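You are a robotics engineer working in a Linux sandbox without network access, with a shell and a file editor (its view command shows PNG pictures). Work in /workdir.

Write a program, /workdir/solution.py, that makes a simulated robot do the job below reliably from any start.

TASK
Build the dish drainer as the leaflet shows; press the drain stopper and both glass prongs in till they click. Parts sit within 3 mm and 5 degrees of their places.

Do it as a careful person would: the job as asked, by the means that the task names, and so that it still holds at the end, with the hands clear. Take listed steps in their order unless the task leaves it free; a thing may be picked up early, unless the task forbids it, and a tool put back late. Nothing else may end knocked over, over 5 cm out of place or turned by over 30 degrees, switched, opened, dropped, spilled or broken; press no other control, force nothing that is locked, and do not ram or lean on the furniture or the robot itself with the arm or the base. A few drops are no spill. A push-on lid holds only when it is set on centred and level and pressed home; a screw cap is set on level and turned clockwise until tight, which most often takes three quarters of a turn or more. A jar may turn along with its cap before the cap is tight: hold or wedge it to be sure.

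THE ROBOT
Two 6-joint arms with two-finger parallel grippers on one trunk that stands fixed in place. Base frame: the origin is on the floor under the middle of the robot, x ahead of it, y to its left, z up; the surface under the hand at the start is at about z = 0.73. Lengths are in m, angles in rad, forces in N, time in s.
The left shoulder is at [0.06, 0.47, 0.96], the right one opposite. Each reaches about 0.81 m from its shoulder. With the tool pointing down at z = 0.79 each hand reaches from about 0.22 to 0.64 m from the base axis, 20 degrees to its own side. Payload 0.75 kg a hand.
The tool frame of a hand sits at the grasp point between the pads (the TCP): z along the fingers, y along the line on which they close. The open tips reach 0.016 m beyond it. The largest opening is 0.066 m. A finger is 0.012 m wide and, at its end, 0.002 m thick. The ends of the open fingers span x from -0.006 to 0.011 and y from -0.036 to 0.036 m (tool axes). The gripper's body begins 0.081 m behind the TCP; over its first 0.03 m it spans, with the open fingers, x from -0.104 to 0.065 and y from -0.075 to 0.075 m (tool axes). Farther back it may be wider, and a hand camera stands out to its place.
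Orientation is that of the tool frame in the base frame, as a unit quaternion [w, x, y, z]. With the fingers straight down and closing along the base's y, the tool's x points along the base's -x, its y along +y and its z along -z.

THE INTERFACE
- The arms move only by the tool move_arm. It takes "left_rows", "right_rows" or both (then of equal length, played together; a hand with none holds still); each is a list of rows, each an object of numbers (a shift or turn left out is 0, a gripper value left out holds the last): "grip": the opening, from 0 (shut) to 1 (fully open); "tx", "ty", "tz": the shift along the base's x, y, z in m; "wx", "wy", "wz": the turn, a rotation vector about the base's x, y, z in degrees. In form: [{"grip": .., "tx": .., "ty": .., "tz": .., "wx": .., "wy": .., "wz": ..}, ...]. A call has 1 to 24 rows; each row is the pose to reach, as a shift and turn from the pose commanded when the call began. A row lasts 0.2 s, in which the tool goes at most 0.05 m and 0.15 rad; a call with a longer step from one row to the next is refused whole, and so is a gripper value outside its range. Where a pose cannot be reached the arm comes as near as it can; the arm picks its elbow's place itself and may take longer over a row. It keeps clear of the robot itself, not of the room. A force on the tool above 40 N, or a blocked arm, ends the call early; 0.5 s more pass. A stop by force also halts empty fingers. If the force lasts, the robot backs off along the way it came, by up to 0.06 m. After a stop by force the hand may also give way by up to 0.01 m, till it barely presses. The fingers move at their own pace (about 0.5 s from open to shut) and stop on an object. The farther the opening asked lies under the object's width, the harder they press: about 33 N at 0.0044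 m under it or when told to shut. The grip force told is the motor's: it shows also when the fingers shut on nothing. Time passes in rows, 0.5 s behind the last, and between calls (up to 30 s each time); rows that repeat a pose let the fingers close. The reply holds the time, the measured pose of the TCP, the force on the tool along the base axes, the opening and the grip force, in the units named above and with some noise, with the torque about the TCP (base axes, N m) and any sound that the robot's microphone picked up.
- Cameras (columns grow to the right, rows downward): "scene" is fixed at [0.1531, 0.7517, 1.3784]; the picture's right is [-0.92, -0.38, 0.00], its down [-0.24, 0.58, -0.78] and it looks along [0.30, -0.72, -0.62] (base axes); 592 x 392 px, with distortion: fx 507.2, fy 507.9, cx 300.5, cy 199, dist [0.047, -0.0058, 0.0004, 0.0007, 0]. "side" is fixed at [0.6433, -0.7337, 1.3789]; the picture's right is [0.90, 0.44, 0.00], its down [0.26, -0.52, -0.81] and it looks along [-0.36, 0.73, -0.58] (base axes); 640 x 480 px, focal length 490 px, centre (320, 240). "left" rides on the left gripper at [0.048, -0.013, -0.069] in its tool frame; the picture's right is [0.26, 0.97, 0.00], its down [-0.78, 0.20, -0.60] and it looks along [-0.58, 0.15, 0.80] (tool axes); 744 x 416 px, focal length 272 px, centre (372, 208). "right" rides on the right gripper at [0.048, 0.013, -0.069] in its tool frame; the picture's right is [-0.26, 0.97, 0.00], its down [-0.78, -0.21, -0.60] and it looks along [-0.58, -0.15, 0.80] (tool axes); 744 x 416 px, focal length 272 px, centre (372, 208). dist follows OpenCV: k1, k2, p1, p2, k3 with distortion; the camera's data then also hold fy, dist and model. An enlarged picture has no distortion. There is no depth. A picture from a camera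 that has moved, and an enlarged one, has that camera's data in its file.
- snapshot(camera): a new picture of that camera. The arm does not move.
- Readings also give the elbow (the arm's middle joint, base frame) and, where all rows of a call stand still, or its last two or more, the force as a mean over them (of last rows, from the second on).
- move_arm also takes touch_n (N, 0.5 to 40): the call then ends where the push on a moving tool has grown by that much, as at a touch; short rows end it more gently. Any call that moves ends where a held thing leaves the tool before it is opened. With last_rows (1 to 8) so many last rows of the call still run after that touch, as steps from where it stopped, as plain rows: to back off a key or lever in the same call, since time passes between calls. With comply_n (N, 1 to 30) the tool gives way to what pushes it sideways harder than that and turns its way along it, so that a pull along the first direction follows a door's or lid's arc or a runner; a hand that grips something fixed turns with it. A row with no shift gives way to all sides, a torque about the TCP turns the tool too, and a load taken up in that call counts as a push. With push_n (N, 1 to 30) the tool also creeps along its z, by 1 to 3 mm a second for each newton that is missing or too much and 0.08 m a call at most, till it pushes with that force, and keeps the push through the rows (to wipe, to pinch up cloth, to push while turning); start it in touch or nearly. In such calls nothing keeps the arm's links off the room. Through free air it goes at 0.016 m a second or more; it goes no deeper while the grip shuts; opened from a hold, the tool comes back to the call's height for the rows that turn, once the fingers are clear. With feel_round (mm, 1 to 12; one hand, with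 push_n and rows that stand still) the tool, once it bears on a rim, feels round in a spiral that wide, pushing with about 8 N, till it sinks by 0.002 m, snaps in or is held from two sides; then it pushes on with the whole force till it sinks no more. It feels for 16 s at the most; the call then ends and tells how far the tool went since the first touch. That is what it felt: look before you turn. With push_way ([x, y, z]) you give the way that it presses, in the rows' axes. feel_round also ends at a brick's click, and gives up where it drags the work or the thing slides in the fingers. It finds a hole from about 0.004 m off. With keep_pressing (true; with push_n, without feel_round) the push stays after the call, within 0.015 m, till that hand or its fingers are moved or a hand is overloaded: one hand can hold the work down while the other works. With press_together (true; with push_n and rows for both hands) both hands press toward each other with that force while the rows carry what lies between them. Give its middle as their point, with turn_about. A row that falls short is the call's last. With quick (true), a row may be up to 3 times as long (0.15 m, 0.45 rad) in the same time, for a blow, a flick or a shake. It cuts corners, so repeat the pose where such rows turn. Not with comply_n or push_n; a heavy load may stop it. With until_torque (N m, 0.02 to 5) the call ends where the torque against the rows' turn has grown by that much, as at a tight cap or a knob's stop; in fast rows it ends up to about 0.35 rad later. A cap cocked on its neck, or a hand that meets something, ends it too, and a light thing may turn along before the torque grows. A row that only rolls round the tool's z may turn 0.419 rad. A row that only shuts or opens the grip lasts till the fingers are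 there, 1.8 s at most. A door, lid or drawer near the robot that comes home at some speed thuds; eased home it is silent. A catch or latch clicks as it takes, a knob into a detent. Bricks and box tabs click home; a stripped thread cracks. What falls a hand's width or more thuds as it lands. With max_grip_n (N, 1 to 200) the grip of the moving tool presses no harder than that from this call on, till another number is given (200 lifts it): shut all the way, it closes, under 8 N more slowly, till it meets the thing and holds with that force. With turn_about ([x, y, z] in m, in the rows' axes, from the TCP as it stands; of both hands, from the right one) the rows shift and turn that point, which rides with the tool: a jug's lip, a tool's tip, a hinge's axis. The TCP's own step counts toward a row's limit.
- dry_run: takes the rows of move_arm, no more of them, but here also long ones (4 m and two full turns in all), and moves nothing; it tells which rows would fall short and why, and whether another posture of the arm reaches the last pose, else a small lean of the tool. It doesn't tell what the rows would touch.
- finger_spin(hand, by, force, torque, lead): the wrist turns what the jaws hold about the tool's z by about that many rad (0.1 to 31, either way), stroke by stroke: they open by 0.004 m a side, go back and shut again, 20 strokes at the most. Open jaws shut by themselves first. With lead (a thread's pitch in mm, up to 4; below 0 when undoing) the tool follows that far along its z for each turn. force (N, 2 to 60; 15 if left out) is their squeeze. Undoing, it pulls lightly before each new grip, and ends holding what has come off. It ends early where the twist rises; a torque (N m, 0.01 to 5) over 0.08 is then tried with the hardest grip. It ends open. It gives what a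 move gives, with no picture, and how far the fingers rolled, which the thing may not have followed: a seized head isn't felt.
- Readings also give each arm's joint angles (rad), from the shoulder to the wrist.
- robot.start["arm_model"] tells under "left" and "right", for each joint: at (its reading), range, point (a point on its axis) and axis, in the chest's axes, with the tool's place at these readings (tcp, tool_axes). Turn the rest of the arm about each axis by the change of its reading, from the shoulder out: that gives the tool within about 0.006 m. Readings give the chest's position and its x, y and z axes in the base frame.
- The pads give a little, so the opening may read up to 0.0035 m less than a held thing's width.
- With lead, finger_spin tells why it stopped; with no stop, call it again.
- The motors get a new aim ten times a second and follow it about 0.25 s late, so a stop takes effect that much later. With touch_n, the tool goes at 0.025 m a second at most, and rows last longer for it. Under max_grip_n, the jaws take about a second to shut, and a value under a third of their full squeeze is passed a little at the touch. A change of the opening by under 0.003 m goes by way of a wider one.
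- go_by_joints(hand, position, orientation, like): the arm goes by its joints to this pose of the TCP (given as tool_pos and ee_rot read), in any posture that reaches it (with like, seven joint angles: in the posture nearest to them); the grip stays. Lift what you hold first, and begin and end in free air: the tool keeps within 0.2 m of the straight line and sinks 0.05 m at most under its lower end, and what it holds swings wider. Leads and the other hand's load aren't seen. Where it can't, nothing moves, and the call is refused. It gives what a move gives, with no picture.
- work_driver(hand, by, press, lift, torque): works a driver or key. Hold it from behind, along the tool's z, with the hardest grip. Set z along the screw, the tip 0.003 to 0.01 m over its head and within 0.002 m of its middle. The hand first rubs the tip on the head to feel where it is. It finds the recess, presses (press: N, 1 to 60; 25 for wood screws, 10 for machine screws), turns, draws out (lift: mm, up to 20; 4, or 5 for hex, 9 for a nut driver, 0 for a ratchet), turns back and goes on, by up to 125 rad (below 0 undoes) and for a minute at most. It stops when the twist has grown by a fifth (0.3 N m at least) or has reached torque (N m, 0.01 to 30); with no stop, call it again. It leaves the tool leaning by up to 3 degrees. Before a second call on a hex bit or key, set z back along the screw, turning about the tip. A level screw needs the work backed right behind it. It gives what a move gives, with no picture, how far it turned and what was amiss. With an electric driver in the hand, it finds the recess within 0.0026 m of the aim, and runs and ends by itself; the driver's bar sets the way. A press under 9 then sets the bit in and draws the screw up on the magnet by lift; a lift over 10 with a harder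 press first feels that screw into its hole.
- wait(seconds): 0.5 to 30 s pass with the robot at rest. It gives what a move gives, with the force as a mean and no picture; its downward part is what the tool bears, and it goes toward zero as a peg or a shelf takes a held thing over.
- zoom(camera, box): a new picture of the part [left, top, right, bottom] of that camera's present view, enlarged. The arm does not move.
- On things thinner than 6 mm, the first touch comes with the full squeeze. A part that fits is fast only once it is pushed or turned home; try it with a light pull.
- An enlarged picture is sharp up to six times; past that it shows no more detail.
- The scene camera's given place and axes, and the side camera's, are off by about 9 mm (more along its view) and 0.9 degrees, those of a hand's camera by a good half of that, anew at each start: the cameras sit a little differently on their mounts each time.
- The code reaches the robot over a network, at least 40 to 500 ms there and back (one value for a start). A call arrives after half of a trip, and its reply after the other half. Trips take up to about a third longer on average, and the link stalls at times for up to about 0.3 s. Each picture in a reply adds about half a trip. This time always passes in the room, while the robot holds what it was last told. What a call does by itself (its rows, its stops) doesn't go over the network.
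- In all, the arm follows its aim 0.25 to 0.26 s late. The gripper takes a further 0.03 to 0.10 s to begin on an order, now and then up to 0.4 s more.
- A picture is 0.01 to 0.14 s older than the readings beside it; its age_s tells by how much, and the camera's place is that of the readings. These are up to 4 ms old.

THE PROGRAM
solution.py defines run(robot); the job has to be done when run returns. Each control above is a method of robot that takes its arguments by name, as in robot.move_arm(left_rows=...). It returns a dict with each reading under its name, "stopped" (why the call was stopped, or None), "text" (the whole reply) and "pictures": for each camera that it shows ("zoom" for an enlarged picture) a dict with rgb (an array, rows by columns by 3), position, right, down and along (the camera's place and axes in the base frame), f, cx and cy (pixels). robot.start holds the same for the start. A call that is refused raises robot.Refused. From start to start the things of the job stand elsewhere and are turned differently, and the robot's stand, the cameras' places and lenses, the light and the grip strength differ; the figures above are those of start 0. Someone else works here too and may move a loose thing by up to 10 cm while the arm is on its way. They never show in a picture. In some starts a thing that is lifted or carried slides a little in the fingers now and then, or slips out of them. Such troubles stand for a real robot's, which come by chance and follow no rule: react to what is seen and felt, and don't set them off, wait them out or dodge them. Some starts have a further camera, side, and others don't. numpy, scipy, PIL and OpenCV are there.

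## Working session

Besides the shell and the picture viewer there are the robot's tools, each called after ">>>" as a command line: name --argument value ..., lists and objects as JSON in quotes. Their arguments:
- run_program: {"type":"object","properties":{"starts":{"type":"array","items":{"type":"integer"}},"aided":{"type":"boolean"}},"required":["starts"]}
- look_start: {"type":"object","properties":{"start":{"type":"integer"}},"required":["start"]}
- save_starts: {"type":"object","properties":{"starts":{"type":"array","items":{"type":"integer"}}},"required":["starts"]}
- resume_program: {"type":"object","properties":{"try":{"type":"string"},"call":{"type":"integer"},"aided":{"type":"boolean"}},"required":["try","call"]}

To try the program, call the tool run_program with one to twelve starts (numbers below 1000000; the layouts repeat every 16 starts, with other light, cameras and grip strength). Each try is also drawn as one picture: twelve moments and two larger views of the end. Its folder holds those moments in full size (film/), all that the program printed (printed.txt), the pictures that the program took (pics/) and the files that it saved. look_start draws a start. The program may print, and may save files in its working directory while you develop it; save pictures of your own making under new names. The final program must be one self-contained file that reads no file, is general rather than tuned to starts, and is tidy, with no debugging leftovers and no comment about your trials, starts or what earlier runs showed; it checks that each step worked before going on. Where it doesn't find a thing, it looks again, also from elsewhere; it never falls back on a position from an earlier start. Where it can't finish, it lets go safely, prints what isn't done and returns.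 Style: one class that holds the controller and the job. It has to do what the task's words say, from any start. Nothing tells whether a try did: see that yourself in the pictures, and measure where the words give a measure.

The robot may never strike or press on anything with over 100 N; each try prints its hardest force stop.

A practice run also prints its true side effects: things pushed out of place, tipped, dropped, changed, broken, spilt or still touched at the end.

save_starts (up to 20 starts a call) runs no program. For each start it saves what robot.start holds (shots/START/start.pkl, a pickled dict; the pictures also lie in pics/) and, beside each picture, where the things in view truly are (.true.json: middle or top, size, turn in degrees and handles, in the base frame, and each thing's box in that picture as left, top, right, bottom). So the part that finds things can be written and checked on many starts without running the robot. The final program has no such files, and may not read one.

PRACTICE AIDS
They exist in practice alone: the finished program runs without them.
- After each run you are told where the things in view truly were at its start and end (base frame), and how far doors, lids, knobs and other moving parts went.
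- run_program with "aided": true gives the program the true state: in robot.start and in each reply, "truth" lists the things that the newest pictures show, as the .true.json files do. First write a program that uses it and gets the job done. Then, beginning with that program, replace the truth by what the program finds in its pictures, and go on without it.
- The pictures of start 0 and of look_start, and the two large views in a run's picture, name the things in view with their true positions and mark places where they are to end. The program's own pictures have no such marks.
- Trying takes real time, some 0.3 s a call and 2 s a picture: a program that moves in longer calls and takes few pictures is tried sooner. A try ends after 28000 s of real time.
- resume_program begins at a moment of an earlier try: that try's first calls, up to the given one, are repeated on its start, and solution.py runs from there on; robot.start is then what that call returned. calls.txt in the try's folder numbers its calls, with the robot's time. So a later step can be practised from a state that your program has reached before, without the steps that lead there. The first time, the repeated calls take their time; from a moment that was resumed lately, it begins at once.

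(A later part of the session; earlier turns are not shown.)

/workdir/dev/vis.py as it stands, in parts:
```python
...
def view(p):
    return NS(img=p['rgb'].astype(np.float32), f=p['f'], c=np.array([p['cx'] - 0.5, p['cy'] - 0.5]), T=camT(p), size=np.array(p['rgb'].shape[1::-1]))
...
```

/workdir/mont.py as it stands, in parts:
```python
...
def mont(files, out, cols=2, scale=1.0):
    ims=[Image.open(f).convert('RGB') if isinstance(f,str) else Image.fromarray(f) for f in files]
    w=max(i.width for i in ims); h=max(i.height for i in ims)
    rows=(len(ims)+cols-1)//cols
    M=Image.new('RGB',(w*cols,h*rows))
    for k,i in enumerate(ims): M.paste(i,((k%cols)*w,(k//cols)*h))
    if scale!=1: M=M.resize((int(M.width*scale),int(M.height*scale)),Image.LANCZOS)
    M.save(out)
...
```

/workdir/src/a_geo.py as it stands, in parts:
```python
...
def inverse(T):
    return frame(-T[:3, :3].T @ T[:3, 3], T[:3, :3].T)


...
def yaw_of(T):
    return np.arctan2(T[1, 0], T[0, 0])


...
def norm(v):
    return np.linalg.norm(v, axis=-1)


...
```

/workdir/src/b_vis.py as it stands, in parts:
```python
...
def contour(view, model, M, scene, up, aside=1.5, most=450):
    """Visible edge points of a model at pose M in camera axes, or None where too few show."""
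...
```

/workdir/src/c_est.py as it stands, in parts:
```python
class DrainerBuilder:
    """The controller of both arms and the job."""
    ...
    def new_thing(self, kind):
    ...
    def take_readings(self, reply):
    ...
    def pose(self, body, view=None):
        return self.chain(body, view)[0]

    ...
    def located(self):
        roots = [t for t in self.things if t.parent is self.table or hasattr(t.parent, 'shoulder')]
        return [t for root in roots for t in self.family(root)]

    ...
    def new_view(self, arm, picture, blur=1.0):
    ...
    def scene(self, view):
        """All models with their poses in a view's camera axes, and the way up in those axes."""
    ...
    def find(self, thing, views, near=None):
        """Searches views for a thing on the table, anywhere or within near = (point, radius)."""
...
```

```bash
cd /workdir && cat src/b_vis.py src/c_est.py
```

```text
# ---------------------------------------------------------------- pictures

def camera_pose(picture):
    u, _, v = np.linalg.svd(np.array([picture['right'], picture['down'], picture['along']]).T)
    return frame(picture['position'], u @ v)


def project(view, X):
    return view.centre + view.f * X[..., :2] / np.maximum(X[..., 2:], 1e-4)


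def outside(V, low, high):
    """One bit for each side of a viewing pyramid that a point lies beyond."""
    return np.c_[V[:, :2] < low * V[:, 2:], V[:, :2] > high * V[:, 2:]] @ [1, 2, 4, 8]


def facing(view, scene, up, uv):
    """The scene's faces that turn toward the camera near the pixels uv, with their expected colours."""
    low, high = (uv.min(0) - 8 - view.centre) / view.f, (uv.max(0) + 8 - view.centre) / view.f
    corners, colours = [np.zeros((0, 3, 3))], []
    for model, M in scene:
        if np.bitwise_and.reduce(outside(carry(M, model.corners), low, high)):
            continue
        V, N = carry(M, model.V), model.N @ M[:3, :3].T
        keep = ((N * V[model.F[:, 0]]).sum(1) < 0) & (np.bitwise_and.reduce(outside(V, low, high)[model.F], 1) == 0)
        colour = model.colour[keep]
        colour[:, :3] *= 0.62 + 0.38 * np.maximum(N[keep] @ up, -0.3)[:, None]
        corners.append(V[model.F[keep]])
        colours.append(colour)
    tri = np.concatenate(corners)
    planes = np.cross(tri, np.roll(tri, -1, 1))
    pixels, behind = project(view, tri), (tri[:, :, 2] < MM).any(1)[:, None]
    return Record(planes=planes, volume=(planes[:, 0] * tri[:, 2]).sum(1), colour=np.vstack(colours + [PAINT['table']]),
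                  low=np.where(behind, -1e4, pixels.min(1)).T.astype('f4', order='C'),
                  high=np.where(behind, 1e4, pixels.max(1)).T.astype('f4', order='C'))


def cast(view, faces, uv):
    """Expected colour and depth at the pixels uv."""
    u, v = uv.T.astype('f4')[:, :, None]
    i, j = np.nonzero((u >= faces.low[0]) & (u <= faces.high[0]) & (v >= faces.low[1]) & (v <= faces.high[1]))
    rays = np.c_[(uv - view.centre) / view.f, np.ones(len(uv))]
    sides = np.einsum('ikj,ij->ik', faces.planes[j], rays[i])
    hit = (sides <= 0).all(1)
    i, j = i[hit], j[hit]
    z = faces.volume[j] / np.minimum(sides[hit].sum(1), -1e-18)
    order = np.argsort(-z)
    face, depth = np.full(len(uv), -1), np.full(len(uv), 9.0)
    face[i[order]], depth[i[order]] = j[order], z[order]
    return faces.colour[face], depth


def contour(view, model, M, scene, up, aside=1.5, most=450):
    """Visible edge points of a model at pose M in camera axes, or None where too few show."""
    V = carry(M, model.V)
    front = (((model.N @ M[:3, :3].T) * V[model.F[:, 0]]).sum(1) < 0)[model.pairs]
    code = outside(V, -view.centre / view.f, (view.size - view.centre) / view.f)[model.edges]
    edges = model.edges[((front[:, 0] != front[:, 1]) | (model.sharp & front[:, 0])) & (code[:, 0] & code[:, 1] == 0)]
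    A, D = V[edges[:, 0]], V[edges[:, 1]] - V[edges[:, 0]]
    length = np.r_[0, np.cumsum(view.f * norm(np.cross(D, A)) / norm(A + D / 2) ** 2)]
    s = np.arange(1, length[-1], np.clip(length[-1] / 300, 1.5, 4))
    k = np.searchsorted(length, s) - 1
    X, D = A[k] + ((s - length[k]) / np.diff(length)[k])[:, None] * D[k], D[k]
    uv = project(view, X)
    keep = np.flatnonzero((X[:, 2] > 0.01) & (uv > 3).all(1) & (uv < view.size - 4).all(1))
    if len(keep) < 12:
        return None
    keep = keep[np.linspace(0, len(keep) - 1, min(most, len(keep))).astype(int)]
    faces = facing(view, scene, up, uv[keep])
    keep = keep[cast(view, faces, uv[keep])[1] > X[keep, 2] - 0.6 * MM]
    X, uv, normal = X[keep], uv[keep], np.cross(X[keep], D[keep])[:, :2]
    normal /= norm(normal)[:, None]
    a, b = cast(view, faces, uv + aside * normal)[0], cast(view, faces, uv - aside * normal)[0]
    contrast = np.log((a[:, :3] + 10) / (b[:, :3] + 10))
    light = contrast.mean(1, keepdims=True)
    either = (a[:, 3] != b[:, 3]) & (np.abs(light[:, 0]) < 0.5) & (norm(contrast - light) < 0.2)
    keep = either | (norm(contrast) > 0.12)
    if keep.sum() < 12:
        return None
    tint = np.where(either[:, None], 1.0, light + 4 * (contrast - light))[keep]
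    X, normal = X[keep], normal[keep]
    slope = np.c_[normal, -(normal * X[:, :2]).sum(1) / X[:, 2]] * (view.f / X[:, 2:]) @ M[:3, :3]
    return Record(uv=uv[keep], normal=normal, tint=tint / norm(tint)[:, None], either=either[keep], depth=X[:, 2],
                  J=np.c_[slope, np.cross(carry(inverse(M), X), slope)])


def edges_across(view, points, reach):
    """Offsets and merits of the strongest edges of the expected colouring across each contour point."""
    pitch = max(1.0, reach / 18)
    image = view.image if pitch < 1.3 else cv2.GaussianBlur(view.image, (0, 0), 0.45 * pitch)
    s = np.arange(-int(reach / pitch) - 3, int(reach / pitch) + 4) * pitch
    line = points.uv[:, None] + s[:, None] * points.normal[:, None]
    along = (points.normal[:, ::-1] * [pitch, -pitch])[:, None]
    P = np.mean([cv2.remap(image, (line + k * along).astype('f4'), None, cv2.INTER_LINEAR,
                           borderMode=cv2.BORDER_REPLICATE) for k in (-1.5, 0, 1.5)], 0)
    G = P[:, 3:-1] - P[:, 1:-3] + 0.4 * (P[:, 4:] - P[:, :-4])
    R = (G / ((P[:, 4:] + P[:, :-4]) / 2 + 10) * points.tint[:, None]).sum(2)
    R[points.either] = np.abs(R[points.either])
    tops = np.where((R[:, 1:-1] >= R[:, :-2]) & (R[:, 1:-1] > R[:, 2:]), R[:, 1:-1], 0)
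    i, j = np.arange(len(R))[:, None], np.argsort(-tops, 1)[:, :4]
    before, peak, after = ((G[i, j + k] * G[i, j + 1]).sum(2) for k in range(3))
    fine = np.clip(0.5 * (after - before) / np.maximum(2 * peak - before - after, 1e-3), -1, 1)
    height = np.maximum(tops[i, j], 0)
    merit = height ** 2 / (height ** 2 + 0.13 ** 2) * np.sqrt(height / (height[:, :1] + 1e-6))
    return s[j + 3] + fine * pitch, merit


def match(offsets, merit, expected, width):
    """For each contour point, the edge offset near the expected one and the trust in it."""
    share = merit * np.exp(-0.5 * ((offsets - expected[:, None]) / width[:, None]) ** 2)
    total = share.sum(1) + 1e-9
    return (share * offsets).sum(1) / total, (share * merit).sum(1) / (total + 0.1)


# Paints that mark a thing from afar, with the layer of colour_layers that shows them.
LAYER = dict(wood=0, green=1, orange=2, tray=3, floor=3, inner=3)
CELL = 0.004
GRID = np.stack(np.meshgrid(np.arange(0.12, 0.85, CELL), np.arange(-0.68, 0.68, CELL), indexing='ij'), -1)


def colour_layers(view, hidden):
    """How wooden, green, orange and dark grey each pixel is, judged against the table, and if it shows."""
    L = np.log(cv2.GaussianBlur(view.image, (0, 0), 0.8) + 6)
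    shown = L[~hidden][::7]
    grey = shown[np.ptp(shown, axis=1) < 0.4]
    grey = grey if len(grey) > 100 else shown
    L = L - np.median(grey[grey.mean(1) >= np.percentile(grey.mean(1), 60)], 0)
    red, yellow = L[..., 0] - L[..., 1], L[..., 1] - L[..., 2]

    def above(value, low, high):
        return np.clip((value - low) / (high - low), 0, 1)

    layers = [above(yellow, 0.15, 0.28) * above(red, 0.03, 0.12) * above(-red, -0.52, -0.42),
              above(yellow, 0.2, 0.4) * above(-red, 0.15, 0.3),
              above(yellow, 0.2, 0.4) * above(red, 0.42, 0.55),
              above(-L.mean(2), 0.1, 0.6) * above(-yellow, -0.3, -0.18), np.ones_like(red)]
    return (np.stack(layers, -1) * ~hidden[..., None]).astype('f4')


def footprint_score(layer, triangles):
    """At each cell, how well a layer fills the triangles' outline and leaves a band round it empty."""
    reach = int(np.abs(triangles).max() / CELL) + 6
    inside = np.zeros((2 * reach + 1,) * 2, np.uint8)
    for corners in np.round((triangles[..., ::-1] / CELL + reach) * 16).astype(np.int32):
        cv2.fillConvexPoly(inside, corners, 1, shift=4)
    band = cv2.dilate(inside, np.ones((9, 9))) - cv2.dilate(inside, np.ones((3, 3)))
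    kernel = (inside / inside.sum() - band / band.sum()).astype('f4')
    return cv2.filter2D(layer, -1, kernel, borderType=cv2.BORDER_CONSTANT)


class DrainerBuilder:
    """The controller of both arms and the job."""

    # Standard deviations: joint zeros and sag; what they leave unexplained at a posture; camera mount.
    JOINT_SD = np.r_[np.array([0.7, 0.8, 1, 1.5, 2, 2.5]) * DEG, 0.03, 0.05, 0.15, 0.15]
    DRIFT_SD = np.r_[[1.2 * MM] * 3, [0.3 * DEG] * 3]
    MOUNT_SD = np.r_[3.5 * MM, 3.5 * MM, 7 * MM, [0.4 * DEG] * 3]

    def __init__(self, robot):
        self.robot = robot
        self.random = np.random.default_rng(0)
        self.meshes = all_meshes()
        self.x, self.P = np.zeros(0), np.zeros((0, 0))
        self.view_slots = [self.new_slot(np.zeros(6)) for _ in range(16)]
        self.table = Record(parent=None, rel=flat(z=TABLE), slot=self.new_slot([0, 0, 2 * MM, 0, 0, 0]))
        self.things, self.fixtures = [], []
        self.base = self.leaflet = None
        self.heard = ''
        self.arms = [self.new_arm('left', 1), self.new_arm('right', -1)]
        self.take_readings(robot.start)
        for arm in self.arms:
            arm.command = arm.q.copy()
            arm.mount = inverse(arm.read) @ camera_pose(robot.start['pictures'][arm.name])

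    # ------------------------------------------------------------ what is where

    def new_slot(self, sd):
        """Adds unknowns to the filter."""
        slot = slice(len(self.x), len(self.x) + len(sd))
        self.x, self.P = np.pad(self.x, (0, len(sd))), np.pad(self.P, (0, len(sd)))
        self.loosen(slot, sd)
        return slot

    def loosen(self, slot, sd, keep=1.0):
        """Keeps a share of what the filter knows in a slot and adds new uncertainty."""
        self.x[slot] *= keep
        self.P[slot] *= keep
        self.P[:, slot] *= keep
        self.P[slot, slot] += np.diag(np.square(sd))

    def new_arm(self, name, side):
        shoulder = np.add(self.robot.start['arm_model'][name]['point'][1], self.robot.start['chest position'])
        return Record(name=name, side=side, shoulder=shoulder, q=None, play=np.zeros(6), held=None,
                      joint_slot=self.new_slot(self.JOINT_SD), drift_slot=self.new_slot(self.DRIFT_SD),
                      mount_slot=self.new_slot(self.MOUNT_SD))

    def new_thing(self, kind):
        thing = Record(kind=kind, mesh=self.meshes[kind], parent=None, rel=np.eye(4), seat=None,
                       slot=self.new_slot(np.zeros(6)))
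        self.things.append(thing)
        for part, place in STOCK.get(kind, []):
            along = 3 * MM if part == 'divider' else MM
            self.put(self.new_thing(part), thing, frame(np.array(place) * MM), [along, MM, 0.5 * MM] + [DEG] * 3)
        return thing

    def other(self, arm):
        return self.arms[arm is self.arms[0]]

    def take_readings(self, reply):
        for arm in self.arms:
            w, *xyz = reply[arm.name + '_ee_rot']
            arm.read = frame(reply[arm.name + '_tool_pos'], Rotation.from_quat([*xyz, w]).as_matrix())
            arm.opening = reply[arm.name + '_grip_width']
            arm.force = np.array(reply[arm.name + '_force'])
            q = joints_for(arm.shoulder, arm.read)
            if arm.q is not None:
                keep = np.exp(-norm((q - arm.q) * [1, 1, 1, 0.5, 0.5, 0.3]) / 1.5)
                self.loosen(arm.drift_slot, self.DRIFT_SD * np.sqrt(1 - keep ** 2), keep)
            arm.q = q
        self.heard += str(reply.get('heard', ''))

    def tool_chain(self, arm, q):
        """The true tool pose at the joint readings q, and how it moves with the filter's unknowns."""
        T, axes, places = forward(arm.shoulder, q)
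        weight_at = (T[:3, 3] + places[3]) / 2
        torque = (axes * np.cross(weight_at - places, [0, 0, -1])).sum(1)
        bending = np.c_[np.eye(6), np.diag(torque)[:, 1:5]]
        G = np.zeros((6, len(self.x)))
        G[:, arm.joint_slot] = np.c_[np.cross(places, axes), axes].T @ bending
        T = forward(arm.shoulder, q + bending @ self.x[arm.joint_slot])[0]
        return self.link(T, G, arm.drift_slot)

    def link(self, T, G, slot):
        T = T @ frame(self.x[slot][:3], rot(self.x[slot][3:]))
        G[:, slot] = adjoint(T)
        return T, G

    def chain(self, body, view=None):
        """Pose of a thing or a tool (as it was in a view), and how it moves with the filter's unknowns."""
        if body is None:
            return np.eye(4), np.zeros((6, len(self.x)))
        if view is not None and body is view.arm:
            return self.link(*self.tool_chain(body, view.q), view.slot)
        if hasattr(body, 'shoulder'):
            return self.tool_chain(body, body.q)
        T, G = self.chain(body.parent, view)
        return self.link(T @ body.rel, G, body.slot) if body.slot else (T @ body.rel, G)

    def pose(self, body, view=None):
        return self.chain(body, view)[0]

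    def put(self, thing, parent, rel, sd):
        """Gives a thing a new place, forgetting the old one."""
        thing.parent, thing.rel = parent, rel
        self.loosen(thing.slot, sd, keep=0)

    def hand_over(self, thing, parent, sd):
        """Lets a thing ride on another body from now on, staying where it is."""
        (T, G), (Tp, Gp) = self.chain(thing), self.chain(parent)
        A = np.eye(len(self.x))
        A[thing.slot] = adjoint(inverse(T)) @ (G - Gp)
        self.P = A @ self.P @ A.T
        self.x[thing.slot] = 0
        thing.parent, thing.rel = parent, inverse(Tp) @ T
        self.loosen(thing.slot, sd)

    def slide_sd(self, T, shift, turn):
        """Uncertainty, in its own axes, of a thing that can slide and spin on a level surface."""
        up = np.abs(T[2, :3])
        return np.r_[0.05 * MM + shift * np.sqrt(np.maximum(1 - up ** 2, 0)), 0.02 * DEG + turn * up]

    def family(self, thing):
        return [thing] + [t for child in self.things if child.parent is thing for t in self.family(child)]

    def located(self):
        roots = [t for t in self.things if t.parent is self.table or hasattr(t.parent, 'shoulder')]
        return [t for root in roots for t in self.family(root)]

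    # ------------------------------------------------------------ seeing

    def new_view(self, arm, picture, blur=1.0):
        slot = self.view_slots.pop(0)
        self.view_slots.append(slot)
        self.loosen(slot, blur * np.r_[[0.15 * MM] * 3, [0.05 * DEG] * 3], keep=0)
        return Record(arm=arm, slot=slot, q=joints_for(arm.shoulder, camera_pose(picture) @ inverse(arm.mount)),
                      camera=Record(parent=arm, rel=arm.mount, slot=arm.mount_slot),
                      fingers=Record(kind='fingers', mesh=finger_mesh(arm.opening), parent=arm, rel=np.eye(4), slot=None),
                      image=picture['rgb'].astype('f4'), size=np.array(picture['rgb'].shape[1::-1]), f=picture['f'],
                      centre=np.array([picture['cx'], picture['cy']]) - 0.5, layers=None)

    def snapshot(self, arm, blur=1.0):
        return self.new_view(arm, self.robot.snapshot(camera=arm.name)['pictures'][arm.name], blur)

    def close_up(self, arm, points):
        """An enlarged picture that takes in the given points."""
        lens = self.robot.start['pictures'][arm.name]
        X = carry(inverse(self.pose(Record(parent=arm, rel=arm.mount, slot=arm.mount_slot))), points)
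        uv = project(Record(f=lens['f'], centre=np.array([lens['cx'], lens['cy']])), X)
        size = np.array(lens['rgb'].shape[1::-1])
        half = size * np.clip(((np.ptp(uv, axis=0) + 16) / size).max(), 0.2, 1) / 2
        if half[0] > 0.42 * size[0]:
            return self.snapshot(arm)
        middle = np.clip((uv.min(0) + uv.max(0)) / 2, half, size - half)
        box = [int(v) for v in np.r_[middle - half, middle + half]]
        return self.new_view(arm, self.robot.zoom(camera=arm.name, box=box)['pictures']['zoom'])

    def scene(self, view):
        """All models with their poses in a view's camera axes, and the way up in those axes."""
        W = inverse(self.pose(view.camera, view))
        scene = [(t.mesh, W @ self.pose(t, view)) for t in self.located() + [view.fingers]]
        far = self.other(view.arm)
        if far.held:
            scene.append((finger_mesh(far.opening), W @ self.pose(far)))
        return scene, W[:3, 2]

    def fit(self, view, thing, need=0.45):
        """Fits a thing's edges in a view and, if enough of them are there, tells the filter.

        Returns the share of the edge points that were found, and their number.
        """
        prior, support, count, shrink = self.x.copy(), 0.0, 0, 1.0
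        for _ in range(4):
            (C, Gc), (T, G) = self.chain(view.camera, view), self.chain(thing, view)
            H = adjoint(inverse(T)) @ (G - Gc)
            S = H @ self.P @ H.T + 1e-12 * np.eye(6)
            points = contour(view, thing.mesh, inverse(C) @ T, *self.scene(view))
            if points is None:
                self.x = prior
                return 0.0, count
            J, mean, stiffness = points.J, H @ (prior - self.x), np.linalg.inv(S)
            spread = np.minimum(np.sqrt(((J @ S) * J).sum(1)), 30) * shrink
            noise = np.hypot(0.6, 0.12 * MM * view.f / points.depth)
            offsets, merit = edges_across(view, points, 4 + 3 * np.percentile(spread, 80))
            step = np.zeros(6)
            if shrink == 1 and spread.mean() > 1.5:
                step = self.best_guess(J, S, offsets, merit, np.hypot(0.3 * spread, 1))
            for scale in (0.6, 0.45, 0.3, 0.2, 0.15, 0.1, 0.07):
                width = np.hypot(scale * spread, 1.2 * noise)
                found, trust = match(offsets, merit, J @ step, width)
                weight = trust / width ** 2 * min(0.3, 50 / len(J))
                information = (J.T * weight) @ J
                step = np.linalg.solve(information + stiffness, J.T @ (weight * found) + stiffness @ mean)
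            gain = self.P @ H.T @ stiffness
            self.x = prior + gain @ (step - mean)
            support, count = np.average(trust, weights=np.where(points.either, 0.3, 1)), len(J)
            if spread.mean() < 2.5 and np.abs(J @ step).mean() < 1.5:
                break
            shrink *= 0.3
        if support < need:
            self.x = prior
        else:
            self.P = self.P - gain @ (S - np.linalg.inv(information + stiffness)) @ gain.T
            self.P = (self.P + self.P.T) / 2
        return support, count

    def best_guess(self, J, S, offsets, merit, width):
        """Of many likely small motions of a model, the one that lays most of its contour on edges."""
        few = slice(None, None, max(1, len(J) // 70))
        root = np.linalg.cholesky(S)
        draws = np.vstack([np.zeros(6), 1.2 * self.random.normal(size=(700, 6))])
        for _ in range(3):
            miss = (offsets[few] - (draws @ (J[few] @ root).T)[:, :, None]) / width[few, None]
            score = (merit[few] / (1 + 0.5 * miss ** 2)).max(2).mean(1) - 0.002 * (draws ** 2).sum(1)
            best = draws[np.argsort(-score)[:8]]
            draws = np.vstack([best, np.repeat(best, 30, 0) + 0.3 * self.random.normal(size=(240, 6))])
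        return root @ best[0]

    def fit_all(self, views, things, need=0.45):
        """Fits things in views; returns the share of all their edge points that were found."""
        results = np.array([self.fit(view, thing, need) for thing in things for view in views])
        return results.prod(1).sum() / max(results[:, 1].sum(), 25)

    def layers_at(self, views, height):
        """The views' colour layers laid on a level plane."""
        total = 0
        for view in views:
            W = inverse(self.pose(view.camera, view))
            if view.layers is None:
                hidden = np.zeros(view.image.shape[:2], np.uint8)
                model = view.fingers.mesh
                corners = project(view, carry(W @ self.pose(view.fingers, view), model.V))[model.F]
                for triangle in np.clip(corners, -5000, 5000).astype(np.int32):
                    cv2.fillConvexPoly(hidden, triangle, 1)
                view.layers = colour_layers(view, cv2.dilate(hidden, np.ones((9, 9))) > 0)
            X = carry(W, np.dstack([GRID, np.full(GRID.shape[:2], TABLE + height)]))
            total = total + cv2.remap(view.layers, project(view, X).astype('f4'), None, cv2.INTER_LINEAR)
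        return total[..., :4] / np.maximum(total[..., 4:], 0.7)

    def candidates(self, thing, views, rest, near):
        """Poses on the table, best first, at which the colours suit a thing that lies as in rest."""
        self.put(thing, self.table, rest, np.zeros(6))
        patches = {}
        for member in self.family(thing):
            corners = carry(inverse(self.pose(self.table)) @ self.pose(member), member.mesh.V)[member.mesh.F]
            for paint in set(member.mesh.paint) & set(LAYER):
                patches.setdefault(LAYER[paint], []).extend(corners[member.mesh.paint == paint])
        thing.parent = None
        yaws = np.arange(0, 360, 5 if thing.mesh.half.max() > 0.06 else 12) * DEG
        scores = np.zeros((len(yaws),) + GRID.shape[:2], 'f4')
        for index, patch in patches.items():
            patch = np.array(patch)
            layer = self.layers_at(views, patch[..., 2].max() - 5 * MM)[..., index].copy()
            area = np.cross(patch[:, 1] - patch[:, 0], patch[:, 2] - patch[:, 0])[:, 2]
            patch = patch[area > 0.02 * area.max()]
            for k, yaw in enumerate(yaws):
                scores[k] += footprint_score(layer, carry(flat(yaw=yaw), patch)[..., :2]) / len(patches)
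        best = scores.max(0)
        if near is not None:
            best[norm(GRID - near[0][:2]) > near[1]] = 0
        for known in self.located():
            if known.parent is self.table:
                T, half = self.box(known)
                best[box_distance(np.dstack([GRID, np.full(best.shape, T[2, 3])]), (T, half)) < 8 * MM] = 0
        found = []
        while len(found) < 4 and best.max() > max(0.08, 0.5 * found[0][0] if found else 0):
            cell = np.unravel_index(best.argmax(), best.shape)
            found.append((best[cell], flat(*GRID[cell], 0, yaws[scores[(slice(None), *cell)].argmax()]) @ rest))
            best[norm(GRID - GRID[cell]) < 0.7 * thing.mesh.half.max() + 0.01] = 0
        return found

    def find(self, thing, views, near=None):
        """Searches views for a thing on the table, anywhere or within near = (point, radius)."""
        guesses = self.candidates(thing, views, np.eye(4), near)
        if thing.kind == 'base':
            guesses = [(score, rel @ flat(yaw=turn)) for score, rel in guesses[:2] for turn in (0, np.pi)]
        before, trials = (self.x, self.P), []
        for score, rel in guesses:
            self.x, self.P = before[0].copy(), before[1].copy()
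            self.put(thing, self.table, rel, self.slide_sd(rel, 5 * MM, min(4 * MM / thing.mesh.half.max(), 8 * DEG)))
            support = self.fit_all(self.clearest(views, thing), self.family(thing))
            trials.append((support + 0.3 * score, support, rel, self.x, self.P))
        trials = [t for t in trials if t[1] > 0.5]
        if trials:
            thing.rel, self.x, self.P = max(trials, key=lambda t: t[0])[2:]
        else:
            thing.parent, (self.x, self.P) = None, before
        return bool(trials)

    def clearest(self, views, thing, most=3):
        """The views that show most of a thing."""
        shown = []
        for view in views:
            M = inverse(self.pose(view.camera, view)) @ self.pose(thing, view)
            points = contour(view, thing.mesh, M, *self.scene(view))
            if points is not None:
                shown.append((len(points.uv), view))
        return [view for _, view in sorted(shown, key=lambda s: -s[0])[:most]]

    def box(self, thing):
        return self.pose(thing) @ frame(thing.mesh.middle), thing.mesh.half
```

```bash
cd /workdir && cat dev/kin.py mont.py && sed -n 1,80p dev/e5.py
```

```text
import numpy as np, pickle, time
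import cv2
from scipy.spatial.transform import Rotation as Rot

def rotv(v): return cv2.Rodrigues(np.asarray(v, float))[0]
def logR(R): return Rot.from_matrix(R).as_rotvec()
def mkT(R=None, p=None):
    T = np.eye(4)
    if R is not None: T[:3, :3] = R
    if p is not None: T[:3, 3] = p
    return T
def inv(T): return mkT(T[:3, :3].T, -T[:3, :3].T @ T[:3, 3])
def quatR(q): return Rot.from_quat([q[1], q[2], q[3], q[0]]).as_matrix()
DOWN = np.diag([-1., 1, -1])
def toolR(yaw=0, tilt=0):
    "yaw: heading of the camera's view, deg; tilt>0 leans the fingers along the heading"
    return rotv([0, 0, np.radians(yaw)]) @ rotv([0, -np.radians(tilt), 0]) @ DOWN
class Kin:
    def __init__(s, m, chest):
        k = [0, 1, 3, 4, 5, 6]
        s.q0 = np.array(m['at'])[k]; s.rng = np.array(m['range'])[k]
        s.pt = np.array(m['point'])[k] + chest; a = np.array(m['axis'])[k]; s.ax = a / np.linalg.norm(a, axis=1)[:, None]
        U, _, V = np.linalg.svd(np.array(m['tool_axes']).T)
        s.T0 = mkT(U @ V, np.array(m['tcp']) + chest)
    def fk(s, q, jac=False):
        T = np.eye(4); A = []; P = []
        for j in range(6):
            A.append(T[:3, :3] @ s.ax[j]); P.append(T[:3, :3] @ s.pt[j] + T[:3, 3])
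            R = rotv(s.ax[j] * (q[j] - s.q0[j])); T = T @ mkT(R, s.pt[j] - R @ s.pt[j])
        T = T @ s.T0
        if not jac: return T
        A = np.array(A); P = np.array(P)
        return T, np.vstack([np.cross(A, T[:3, 3] - P).T, A.T]), P
    def ik(s, T, q):
        q = np.array(q, float)
        for _ in range(60):
            F, J, _p = s.fk(q, True)
            e = np.r_[T[:3, 3] - F[:3, 3], logR(T[:3, :3] @ F[:3, :3].T)]
            if np.abs(e).max() < 1e-7: break
            d = np.linalg.solve(J.T @ J + 1e-5 * np.eye(6), J.T @ e)
            q += d * min(1, 0.3 / np.abs(d).max())
        return q
class Dev:
    def __init__(s, robot):
        s.r = robot; s.log = [('start', {}, robot.start)]; s.last = robot.start
        s.kin = {h: Kin(robot.start['arm_model'][h], np.array(robot.start['chest position'])) for h in ('left', 'right')}
        s.cmd = {h: s.pose(h) for h in s.kin}
    def call(s, name, **k):
        r = getattr(s.r, name)(**k)
        if 'left_tool_pos' in r: s.last = r
        s.log.append((name, dict(k), r)); return r
    def q(s, h): return np.array(s.last[h + '_joint angles'])[[0, 1, 3, 4, 5, 6]]
    def pose(s, h): return mkT(quatR(s.last[h + '_ee_rot']), s.last[h + '_tool_pos'])
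    def go(s, h, T, grip=None, step=0.04, hold=0, **k):
        while True:
            C = s.cmd[h]; d = T[:3, 3] - C[:3, 3]; w = logR(T[:3, :3] @ C[:3, :3].T)
            n = max(1, int(np.ceil(max(np.linalg.norm(d) / step, np.linalg.norm(w) / 0.13)))); m = min(n, 24 - hold)
            rows = [dict(zip(('tx', 'ty', 'tz', 'wx', 'wy', 'wz'), map(float, np.r_[d, np.degrees(w)] * i / n))) for i in range(1, m + 1)]
            rows += [dict(rows[-1]) for _ in range(hold)]
            if grip is not None:
                for r in rows: r['grip'] = grip
            r = s.call('move_arm', **{h + '_rows': rows}, **k)
            s.cmd[h] = mkT(rotv(w * m / n) @ C[:3, :3], C[:3, 3] + d * m / n)
            s.log[-1][1].update(hand=h, cmd=s.cmd[h].copy())
            if r['stopped'] or any('out of reach' in x for x in r):
                print('stopped', r['stopped'], [v for x, v in r.items() if 'reach' in x]); s.cmd[h] = s.pose(h); return r
            if m == n or r['stopped']: return r
    def snap(s, cam, tag=''):
        r = s.call('snapshot', camera=cam); s.log[-1][1].update(tag=tag, last={k: v for k, v in s.last.items() if k != 'pictures'}); return r['pictures'][cam]
    def zoom(s, cam, box, tag=''):
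        r = s.call('zoom', camera=cam, box=[int(b) for b in box]); s.log[-1][1].update(tag=tag, last={k: v for k, v in s.last.items() if k != 'pictures'}); return r['pictures']['zoom']
    def zoom_at(s, cam, P, half, tag=''):
        p = s.r.start['pictures'][cam]; D = np.array(P) - p['position']; z = D @ p['along']
        u = p['cx'] + p['f'] * (D @ p['right']) / z; v = p['cy'] + p['f'] * (D @ p['down']) / z; w = half * p['f'] / z
        H, W = p['rgb'].shape[:2]
        return s.zoom(cam, [max(0, u - w), max(0, v - w), min(W, u + w), min(H, v + w)], tag)
    def save(s): pickle.dump(s.log, open('log.pkl', 'wb'))
def camT(p): 
    U, _, V = np.linalg.svd(np.array([p['right'], p['down'], p['along']]).T)
    return mkT(U @ V, p['position'])
def truth(r, name): return [t for t in r['truth'] if t['name'] == name]
import sys
from PIL import Image
def mont(files, out, cols=2, scale=1.0):
    ims=[Image.open(f).convert('RGB') if isinstance(f,str) else Image.fromarray(f) for f in files]
    w=max(i.width for i in ims); h=max(i.height for i in ims)
    rows=(len(ims)+cols-1)//cols
    M=Image.new('RGB',(w*cols,h*rows))
    for k,i in enumerate(ims): M.paste(i,((k%cols)*w,(k//cols)*h))
    if scale!=1: M=M.resize((int(M.width*scale),int(M.height*scale)),Image.LANCZOS)
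    M.save(out)
if __name__=='__main__':
    mont(sys.argv[4:],sys.argv[1],int(sys.argv[2]),float(sys.argv[3]))
def run(robot):
    d = Dev(robot); st = robot.start
    def both(P, yaw, tilt):
        T = {h: mkT(toolR(s * yaw, tilt), [P[0], s * P[1], P[2]]) for h, s in (('left', 1), ('right', -1))}
        D = {h: np.r_[T[h][:3, 3] - d.cmd[h][:3, 3], np.degrees(logR(T[h][:3, :3] @ d.cmd[h][:3, :3].T))] for h in T}
        n = int(np.ceil(max(max(np.linalg.norm(v[:3]) / .045, np.linalg.norm(v[3:]) / 7) for v in D.values())))
        d.call('move_arm', **{h + '_rows': [dict(zip(('tx', 'ty', 'tz', 'wx', 'wy', 'wz'), map(float, D[h] * min(i, n) / n))) for i in range(1, n + 3)] for h in T})
        d.cmd = T
    try:
        for x, y, tilt in ((.32, .2, -20), (.38, .26, -10), (.44, .2, 0), (.5, .28, 10)):
            both((x, y, 1.07), 10, tilt)
            d.snap('left', 'survey'); d.snap('right', 'survey')
        if abs(st['left_tool_pos'][1] - 0.2758) < .003:
            for yaw in (0, 90):
              d.go('right', mkT(toolR(yaw, 0), [0.3, -0.15, 0.95]))
              for x in (0.15, 0.2, 0.22, 0.24, 0.26, 0.28, 0.3):
                r = d.call('dry_run', right_rows=[dict(tx=x - .3)] + [dict(tx=x - .3, tz=-0.01 * k) for k in range(1, 22)])
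                print(yaw, x, r['text'][:150])
    finally:
        d.save()
```

```bash
cd /workdir && cat dev/vis.py | sed -n 1,200p | grep -n "def " ; python3 -c "
import pickle,json
L=pickle.load(open('runs/009_start15/log.pkl','rb'))
for n,k,r in L: print(n,[x for x in k],list(r.keys())[:30] if n!='snapshot' else list(r['pictures']))
print(open('shots/15/pics/'+sorted(__import__('os').listdir('shots/15/pics'))[-1]).read()[:3000])
"; ls shots/15/pics runs/009_start15 runs/009_start15/*
```

```text
6:def grid(P, cols, at=(0, 0, 0)):
13:def lathe(profile, cols, at=(0, 0, 0), half=(0, 0), n=6):
24:def box(hx, hy, z0, z1, col, at=(0, 0, 0)):
26:def turned(piece, R, at=(0, 0, 0)): return piece[0] @ np.array(R).T + at, piece[1], piece[2]
27:def mesh(pieces):
42:def view(p):
44:def project(v, X): return v.c + v.f * X[..., :2] / np.maximum(X[..., 2:], 1e-4)
45:def rays(v, uv): return np.concatenate([(uv - v.c) / v.f, np.ones(uv.shape[:-1] + (1,))], -1)
46:def prepare(v, bodies):
63:def cast(v, S, uv):
71:def contour(v, bodies, active, step=5., side=1.5, most=700):
94:def peaks(v, c, reach, pitch=1.0, K=4):
111:def assign(off, amp, pred, sig):
115:def twistT(x, o):
117:def fit_cam(v, bodies, active, reaches=(40, 16, 6, 4), prior=(0.02, 0.08)):
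131:def draw(v, bodies, active, scale=1, gain=None):
139:def planar(x, y, yaw, z=0.73): return mkT(rotv([0, 0, yaw]), [x, y, z])
140:def trueT(t): return planar(t['centre'][0], t['centre'][1], np.radians(t['yaw']), t['foot_top_z'][0])
start [] ['stopped', 'text', 'time_s', 'left_tool_pos', 'left_ee_rot', 'left_force', 'left_moment', 'left_grip_width', 'left_grip_force', 'left_joint angles', 'left_elbow', 'right_tool_pos', 'right_ee_rot', 'right_force', 'right_moment', 'right_grip_width', 'right_grip_force', 'right_joint angles', 'right_elbow', 'chest position', 'chest axes', 'pictures', 'arm_model']
move_arm ['left_rows', 'right_rows'] ['stopped', 'text', 'time_s', 'left_tool_pos', 'left_ee_rot', 'left_force', 'left_mean force', 'left_moment', 'left_grip_width', 'left_grip_force', 'left_joint angles', 'left_elbow', 'right_tool_pos', 'right_ee_rot', 'right_force', 'right_mean force', 'right_moment', 'right_grip_width', 'right_grip_force', 'right_joint angles', 'right_elbow', "left joints allow a turn about the tool's z of", "right joints allow a turn about the tool's z of", 'chest position', 'chest axes', 'pictures']
snapshot ['camera', 'tag', 'last'] ['left']
snapshot ['camera', 'tag', 'last'] ['right']
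move_arm ['left_rows', 'right_rows'] ['stopped', 'text', 'time_s', 'left_tool_pos', 'left_ee_rot', 'left_force', 'left_mean force', 'left_moment', 'left_grip_width', 'left_grip_force', 'left_joint angles', 'left_elbow', 'right_tool_pos', 'right_ee_rot', 'right_force', 'right_mean force', 'right_moment', 'right_grip_width', 'right_grip_force', 'right_joint angles', 'right_elbow', "left joints allow a turn about the tool's z of", "right joints allow a turn about the tool's z of", 'chest position', 'chest axes', 'pictures']
snapshot ['camera', 'tag', 'last'] ['left']
snapshot ['camera', 'tag', 'last'] ['right']
move_arm ['left_rows', 'right_rows'] ['stopped', 'text', 'time_s', 'left_tool_pos', 'left_ee_rot', 'left_force', 'left_mean force', 'left_moment', 'left_grip_width', 'left_grip_force', 'left_joint angles', 'left_elbow', 'right_tool_pos', 'right_ee_rot', 'right_force', 'right_mean force', 'right_moment', 'right_grip_width', 'right_grip_force', 'right_joint angles', 'right_elbow', "left joints allow a turn about the tool's z of", "right joints allow a turn about the tool's z of", 'chest position', 'chest axes', 'pictures']
snapshot ['camera', 'tag', 'last'] ['left']
snapshot ['camera', 'tag', 'last'] ['right']
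move_arm ['left_rows', 'right_rows'] ['stopped', 'text', 'time_s', 'left_tool_pos', 'left_ee_rot', 'left_force', 'left_mean force', 'left_moment', 'left_grip_width', 'left_grip_force', 'left_joint angles', 'left_elbow', 'right_tool_pos', 'right_ee_rot', 'right_force', 'right_mean force', 'right_moment', 'right_grip_width', 'right_grip_force', 'right_joint angles', 'right_elbow', "left joints allow a turn about the tool's z of", "right joints allow a turn about the tool's z of", 'chest position', 'chest axes', 'pictures']
snapshot ['camera', 'tag', 'last'] ['left']
snapshot ['camera', 'tag', 'last'] ['right']
move_arm ['right_rows', 'hand', 'cmd'] ['stopped', 'text', 'time_s', 'left_tool_pos', 'left_ee_rot', 'left_force', 'left_moment', 'left_grip_width', 'left_grip_force', 'left_joint angles', 'left_elbow', 'right_tool_pos', 'right_ee_rot', 'right_force', 'right_moment', 'right_grip_width', 'right_grip_force', 'right_joint angles', 'right_elbow', "right joints allow a turn about the tool's z of", 'chest position', 'chest axes', 'pictures']
dry_run ['right_rows'] ['stopped', 'text', 'right hand would fall short', 'pictures']
dry_run ['right_rows'] ['stopped', 'text', 'right hand would fall short', 'pictures']
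dry_run ['right_rows'] ['stopped', 'text', 'right hand would fall short', 'pictures']
dry_run ['right_rows'] ['stopped', 'text', 'right hand would fall short', 'pictures']
dry_run ['right_rows'] ['stopped', 'text', 'every row is in reach', 'pictures']
dry_run ['right_rows'] ['stopped', 'text', 'every row is in reach', 'pictures']
dry_run ['right_rows'] ['stopped', 'text', 'every row is in reach', 'pictures']
move_arm ['right_rows', 'hand', 'cmd'] ['stopped', 'text', 'time_s', 'left_tool_pos', 'left_ee_rot', 'left_force', 'left_moment', 'left_grip_width', 'left_grip_force', 'left_joint angles', 'left_elbow', 'right_tool_pos', 'right_ee_rot', 'right_force', 'right_moment', 'right_grip_width', 'right_grip_force', 'right_joint angles', 'right_elbow', "right joints allow a turn about the tool's z of", 'chest position', 'chest axes', 'pictures']
dry_run ['right_rows'] ['stopped', 'text', 'right hand would fall short', 'pictures']
dry_run ['right_rows'] ['stopped', 'text', 'right hand would fall short', 'pictures']
dry_run ['right_rows'] ['stopped', 'text', 'right hand would fall short', 'pictures']
dry_run ['right_rows'] ['stopped', 'text', 'right hand would fall short', 'pictures']
dry_run ['right_rows'] ['stopped', 'text', 'every row is in reach', 'pictures']
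dry_run ['right_rows'] ['stopped', 'text', 'every row is in reach', 'pictures']
dry_run ['right_rows'] ['stopped', 'text', 'every row is in reach', 'pictures']
{"time_s": 0.0, "things": [{"name": "drainer base", "centre": [0.452, 0.084, 0.742], "size": [0.32, 0.21, 0.024], "yaw": -92.0, "tilt": 0, "foot_top_z": [0.73, 0.754], "box": [251, 165, 412, 286]}, {"name": "drainer rail", "centre": [0.224, 0.268, 0.741], "size": [0.196, 0.024, 0.022], "yaw": 86.0, "tilt": 0, "foot_top_z": [0.73, 0.752], "box": [178, 287, 271, 326]}, {"name": "drainer rail", "centre": [0.213, -0.151, 0.741], "size": [0.196, 0.024, 0.022], "yaw": 89.0, "tilt": 0, "foot_top_z": [0.73, 0.752], "box": [372, 337, 469, 371]}, {"name": "plate hoop", "centre": [0.335, 0.473, 0.789], "size": [0.012, 0.117, 0.102], "yaw": -77.0, "tilt": 0, "foot_top_z": [0.738, 0.84], "box": [132, 200, 148, 259]}, {"name": "plate hoop", "centre": [0.343, 0.436, 0.789], "size": [0.012, 0.117, 0.102], "yaw": -77.0, "tilt": 0, "foot_top_z": [0.738, 0.84], "box": [151, 200, 165, 259]}, {"name": "plate hoop", "centre": [0.352, 0.398, 0.789], "size": [0.012, 0.117, 0.102], "yaw": -77.0, "tilt": 0, "foot_top_z": [0.738, 0.84], "box": [170, 200, 183, 259]}, {"name": "plate hoop", "centre": [0.36, 0.361, 0.789], "size": [0.012, 0.117, 0.102], "yaw": -77.0, "tilt": 0, "foot_top_z": [0.738, 0.84], "box": [189, 200, 200, 259]}, {"name": "plate hoop", "centre": [0.368, 0.324, 0.789], "size": [0.012, 0.117, 0.102], "yaw": -77.0, "tilt": 0, "foot_top_z": [0.738, 0.84], "box": [207, 200, 218, 259]}, {"name": "cutlery cup", "centre": [0.3, -0.148, 0.775], "size": [0.056, 0.084, 0.09], "yaw": -62.0, "tilt": 0, "foot_top_z": [0.73, 0.82], "box": [407, 283, 451, 336]}, {"name": "cup divider", "centre": [0.436, -0.257, 0.792], "size": [0.049, 0.004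, 0.105], "yaw": -57.0, "tilt": 0, "foot_top_z": [0.74, 0.845], "box": [491, 245, 509, 255]}, {"name": "glass prong", "centre": [0.542, -0.173, 0.793], "size": [0.016, 0.016, 0.114], "yaw": 86.0, "tilt": 0, "foot_top_z": [0.736, 0.85], "box": [453, 189, 469, 212]}, {"name": "glass prong", "centre": [0.538, -0.225, 0.793], "size": [0.016, 0.016, 0.114], "yaw": 86.0, "tilt": 0, "foot_top_z": [0.736, 0.85], "box": [476, 196, 494, 219]}, {"name": "drain stopper", "centre": [0.409, -0.18, 0.743], "size": [0.025, 0.025, 0.027], "yaw": 121.0, "tilt": 0, "foot_top_z": [0.73, 0.757]}, {"name": "hoop holder", "centre": [0.352, 0.398, 0.752], "size": [0.2, 0.14, 0.044], "yaw": -77.0, "tilt": 0, "foot_top_z": [0.73, 0.774], "box": [131, 203, 230, 270]}, {"name": "divider rack", "centre": [0.436, -0.257, 0.75], "size": [0.07, 0.044, 0.04], "yaw": -57.0, "tilt": 0, "foot_top_z": [0.73, 0.77]}, {"name": "prong holder", "centre": [0.54, -0.199, 0.74], "size": [0.1, 0.05, 0.02], "yaw": -94.0, "tilt": 0, "foot_top_z": [0.73, 0.75], "box": [446, 197, 492, 232]}]}
runs/009_start15/calls.txt
runs/009_start15/film.png
runs/009_start15/log.pkl
runs/009_start15/printed.txt
runs/009_start15/solution.py

runs/009_start15:
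calls.txt
film
film.png
log.pkl
pics
printed.txt
solution.py

runs/009_start15/film:
00_0s.png
01_0s.png
02_6s.png
03_6s.png
04_6s.png
05_6s.png
06_11s.png
07_11s.png
08_11s.png
09_11s.png
10_15s.png
11_15s.png

runs/009_start15/pics:
000_left.json
000_left.png
000_right.json
000_right.png
000_scene.json
000_scene.png
000_side.json
000_side.png
002_left.json
002_left.png
003_right.json
003_right.png
005_left.json
005_left.png
006_right.json
006_right.png
009_left.json
009_left.png
010_right.json
010_right.png
012_left.json
012_left.png
013_right.json
013_right.png

shots/15/pics:
000_left.json
000_left.png
000_left.true.json
000_right.json
000_right.png
000_right.true.json
000_scene.json
000_scene.png
000_scene.true.json
000_side.json
000_side.png
000_side.true.json
```

View /workdir/start0/pics/000_side.png

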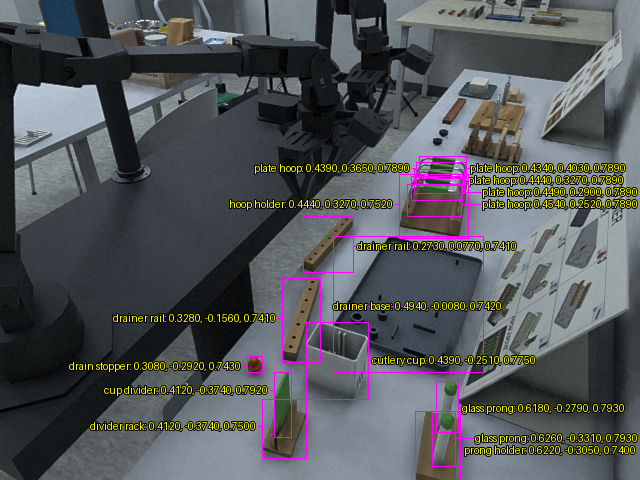

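```bash
cd /workdir && cat > dev/off.py <<'EOF'
"offline helpers"
import sys, glob, json, pickle, time, types
sys.path.insert(0, '/workdir')
import numpy as np, cv2
from mont import mont
def load():
    src = '\n\n'.join(open(f).read() for f in sorted(glob.glob('/workdir/src/*.py')))
    m = types.ModuleType('sol'); open('/workdir/tmp/cat.py','w').write(src)
    exec(compile(src, '/workdir/tmp/cat.py', 'exec'), m.__dict__); return m
def truths(S):
    out = {}
    for f in glob.glob(f'/workdir/shots/{S%16}/pics/*.true.json'):
        for t in json.load(open(f))['things']: out[(t['name'], tuple(t['centre']))] = t
    return list(out.values())
NAME = {'base':'drainer base','rail':'drainer rail','hoop':'plate hoop','cup':'cutlery cup','divider':'cup divider','prong':'glass prong','stopper':'drain stopper'}
def draw(m, b, view, things=None, scale=1):
    im = np.clip(view.image,0,255).astype(np.uint8)
    im = cv2.resize(im, None, fx=scale, fy=scale, interpolation=cv2.INTER_CUBIC)
    for t in things or b.located() + [view.fingers]:
        M = m.inverse(b.pose(view.camera, view)) @ b.pose(t, view)
        p = m.contour(view, t.mesh, M, *b.scene(view))
        if p is None: continue
        for (u, v), e in zip(p.uv, p.either):
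            x, y = int(round((u+.5)*scale-.5)), int(round((v+.5)*scale-.5))
            im[y, x] = (0,255,255) if e else (255,0,0)
    return im
EOF
cat > dev/t6.py <<'EOF'
from off import *
m = load()
for S in map(int, sys.argv[1:]):
    L = pickle.load(open(f'/workdir/runs/009_start{S}/log.pkl','rb'))
    robot = types.SimpleNamespace(start=L[0][2])
    t0=time.time()
    b = m.DrainerBuilder(robot)
    views = []
    for arm in b.arms:
        views.append(b.new_view(arm, robot.start['pictures'][arm.name], 2))
        print('fingers', b.fit(views[-1], views[-1].fingers), np.round(b.x[arm.mount_slot]*1e3,1), np.round(np.sqrt(np.diag(b.P))[arm.mount_slot]*1e3,1))
    for n,k,r in L:
        if n=='move_arm' and len(views)<10: b.take_readings(r)
        if n=='snapshot':
            arm=[a for a in b.arms if a.name==k['camera']][0]
            views.append(b.new_view(arm, r['pictures'][arm.name], 6))
    print('init',time.time()-t0)
    tr = truths(S)
    for kind in ['base','hoop holder','prong holder','divider rack','rail','rail','cup','stopper']:
        t0=time.time()
        th=b.new_thing(kind); ok=b.find(th, views)
        if not ok: print(kind,'NOT FOUND', round(time.time()-t0,1)); continue
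        T=b.pose(th)
        c=min((t for t in tr if t['name']==NAME.get(kind,kind)), key=lambda t: np.linalg.norm(T[:2,3]-t['centre'][:2]))
        print(kind, np.round((T[:2,3]-c['centre'][:2])*1e3,1), round((np.degrees(m.yaw_of(T))-c['yaw']+180)%360-180,1), round(time.time()-t0,1))
    mont([draw(m,b,v) for v in views], f'/workdir/tmp/sv{S}.png', 2)
EOF
cd dev && python3 t6.py 15
```

```text
fingers (np.float64(0.8812373603913586), 189) [-2.4 -0.  -0.7  4.9  9.5 -7.1] [0.4 0.2 0.2 2.8 3.7 1.4]
fingers (np.float64(0.893784677126647), 190) [-1.3 -0.1  1.9  1.2  2.8  4. ] [0.3 0.2 0.2 2.7 3.7 1.2]
init 0.08722615242004395
base [ 0.3 11.7] -0.5 1.0
hoop holder [-1.4  7.9] -179.5 1.2
prong holder [ 0.1 -8.1] 179.2 0.4
divider rack [-2.2 -6.4] 179.0 0.3
rail [0.6 5.9] 0.7 0.5
rail [-0.8 -3.9] -0.2 0.4
cup NOT FOUND 0.4
stopper [-0.9 -5.3] -84.0 0.2
```

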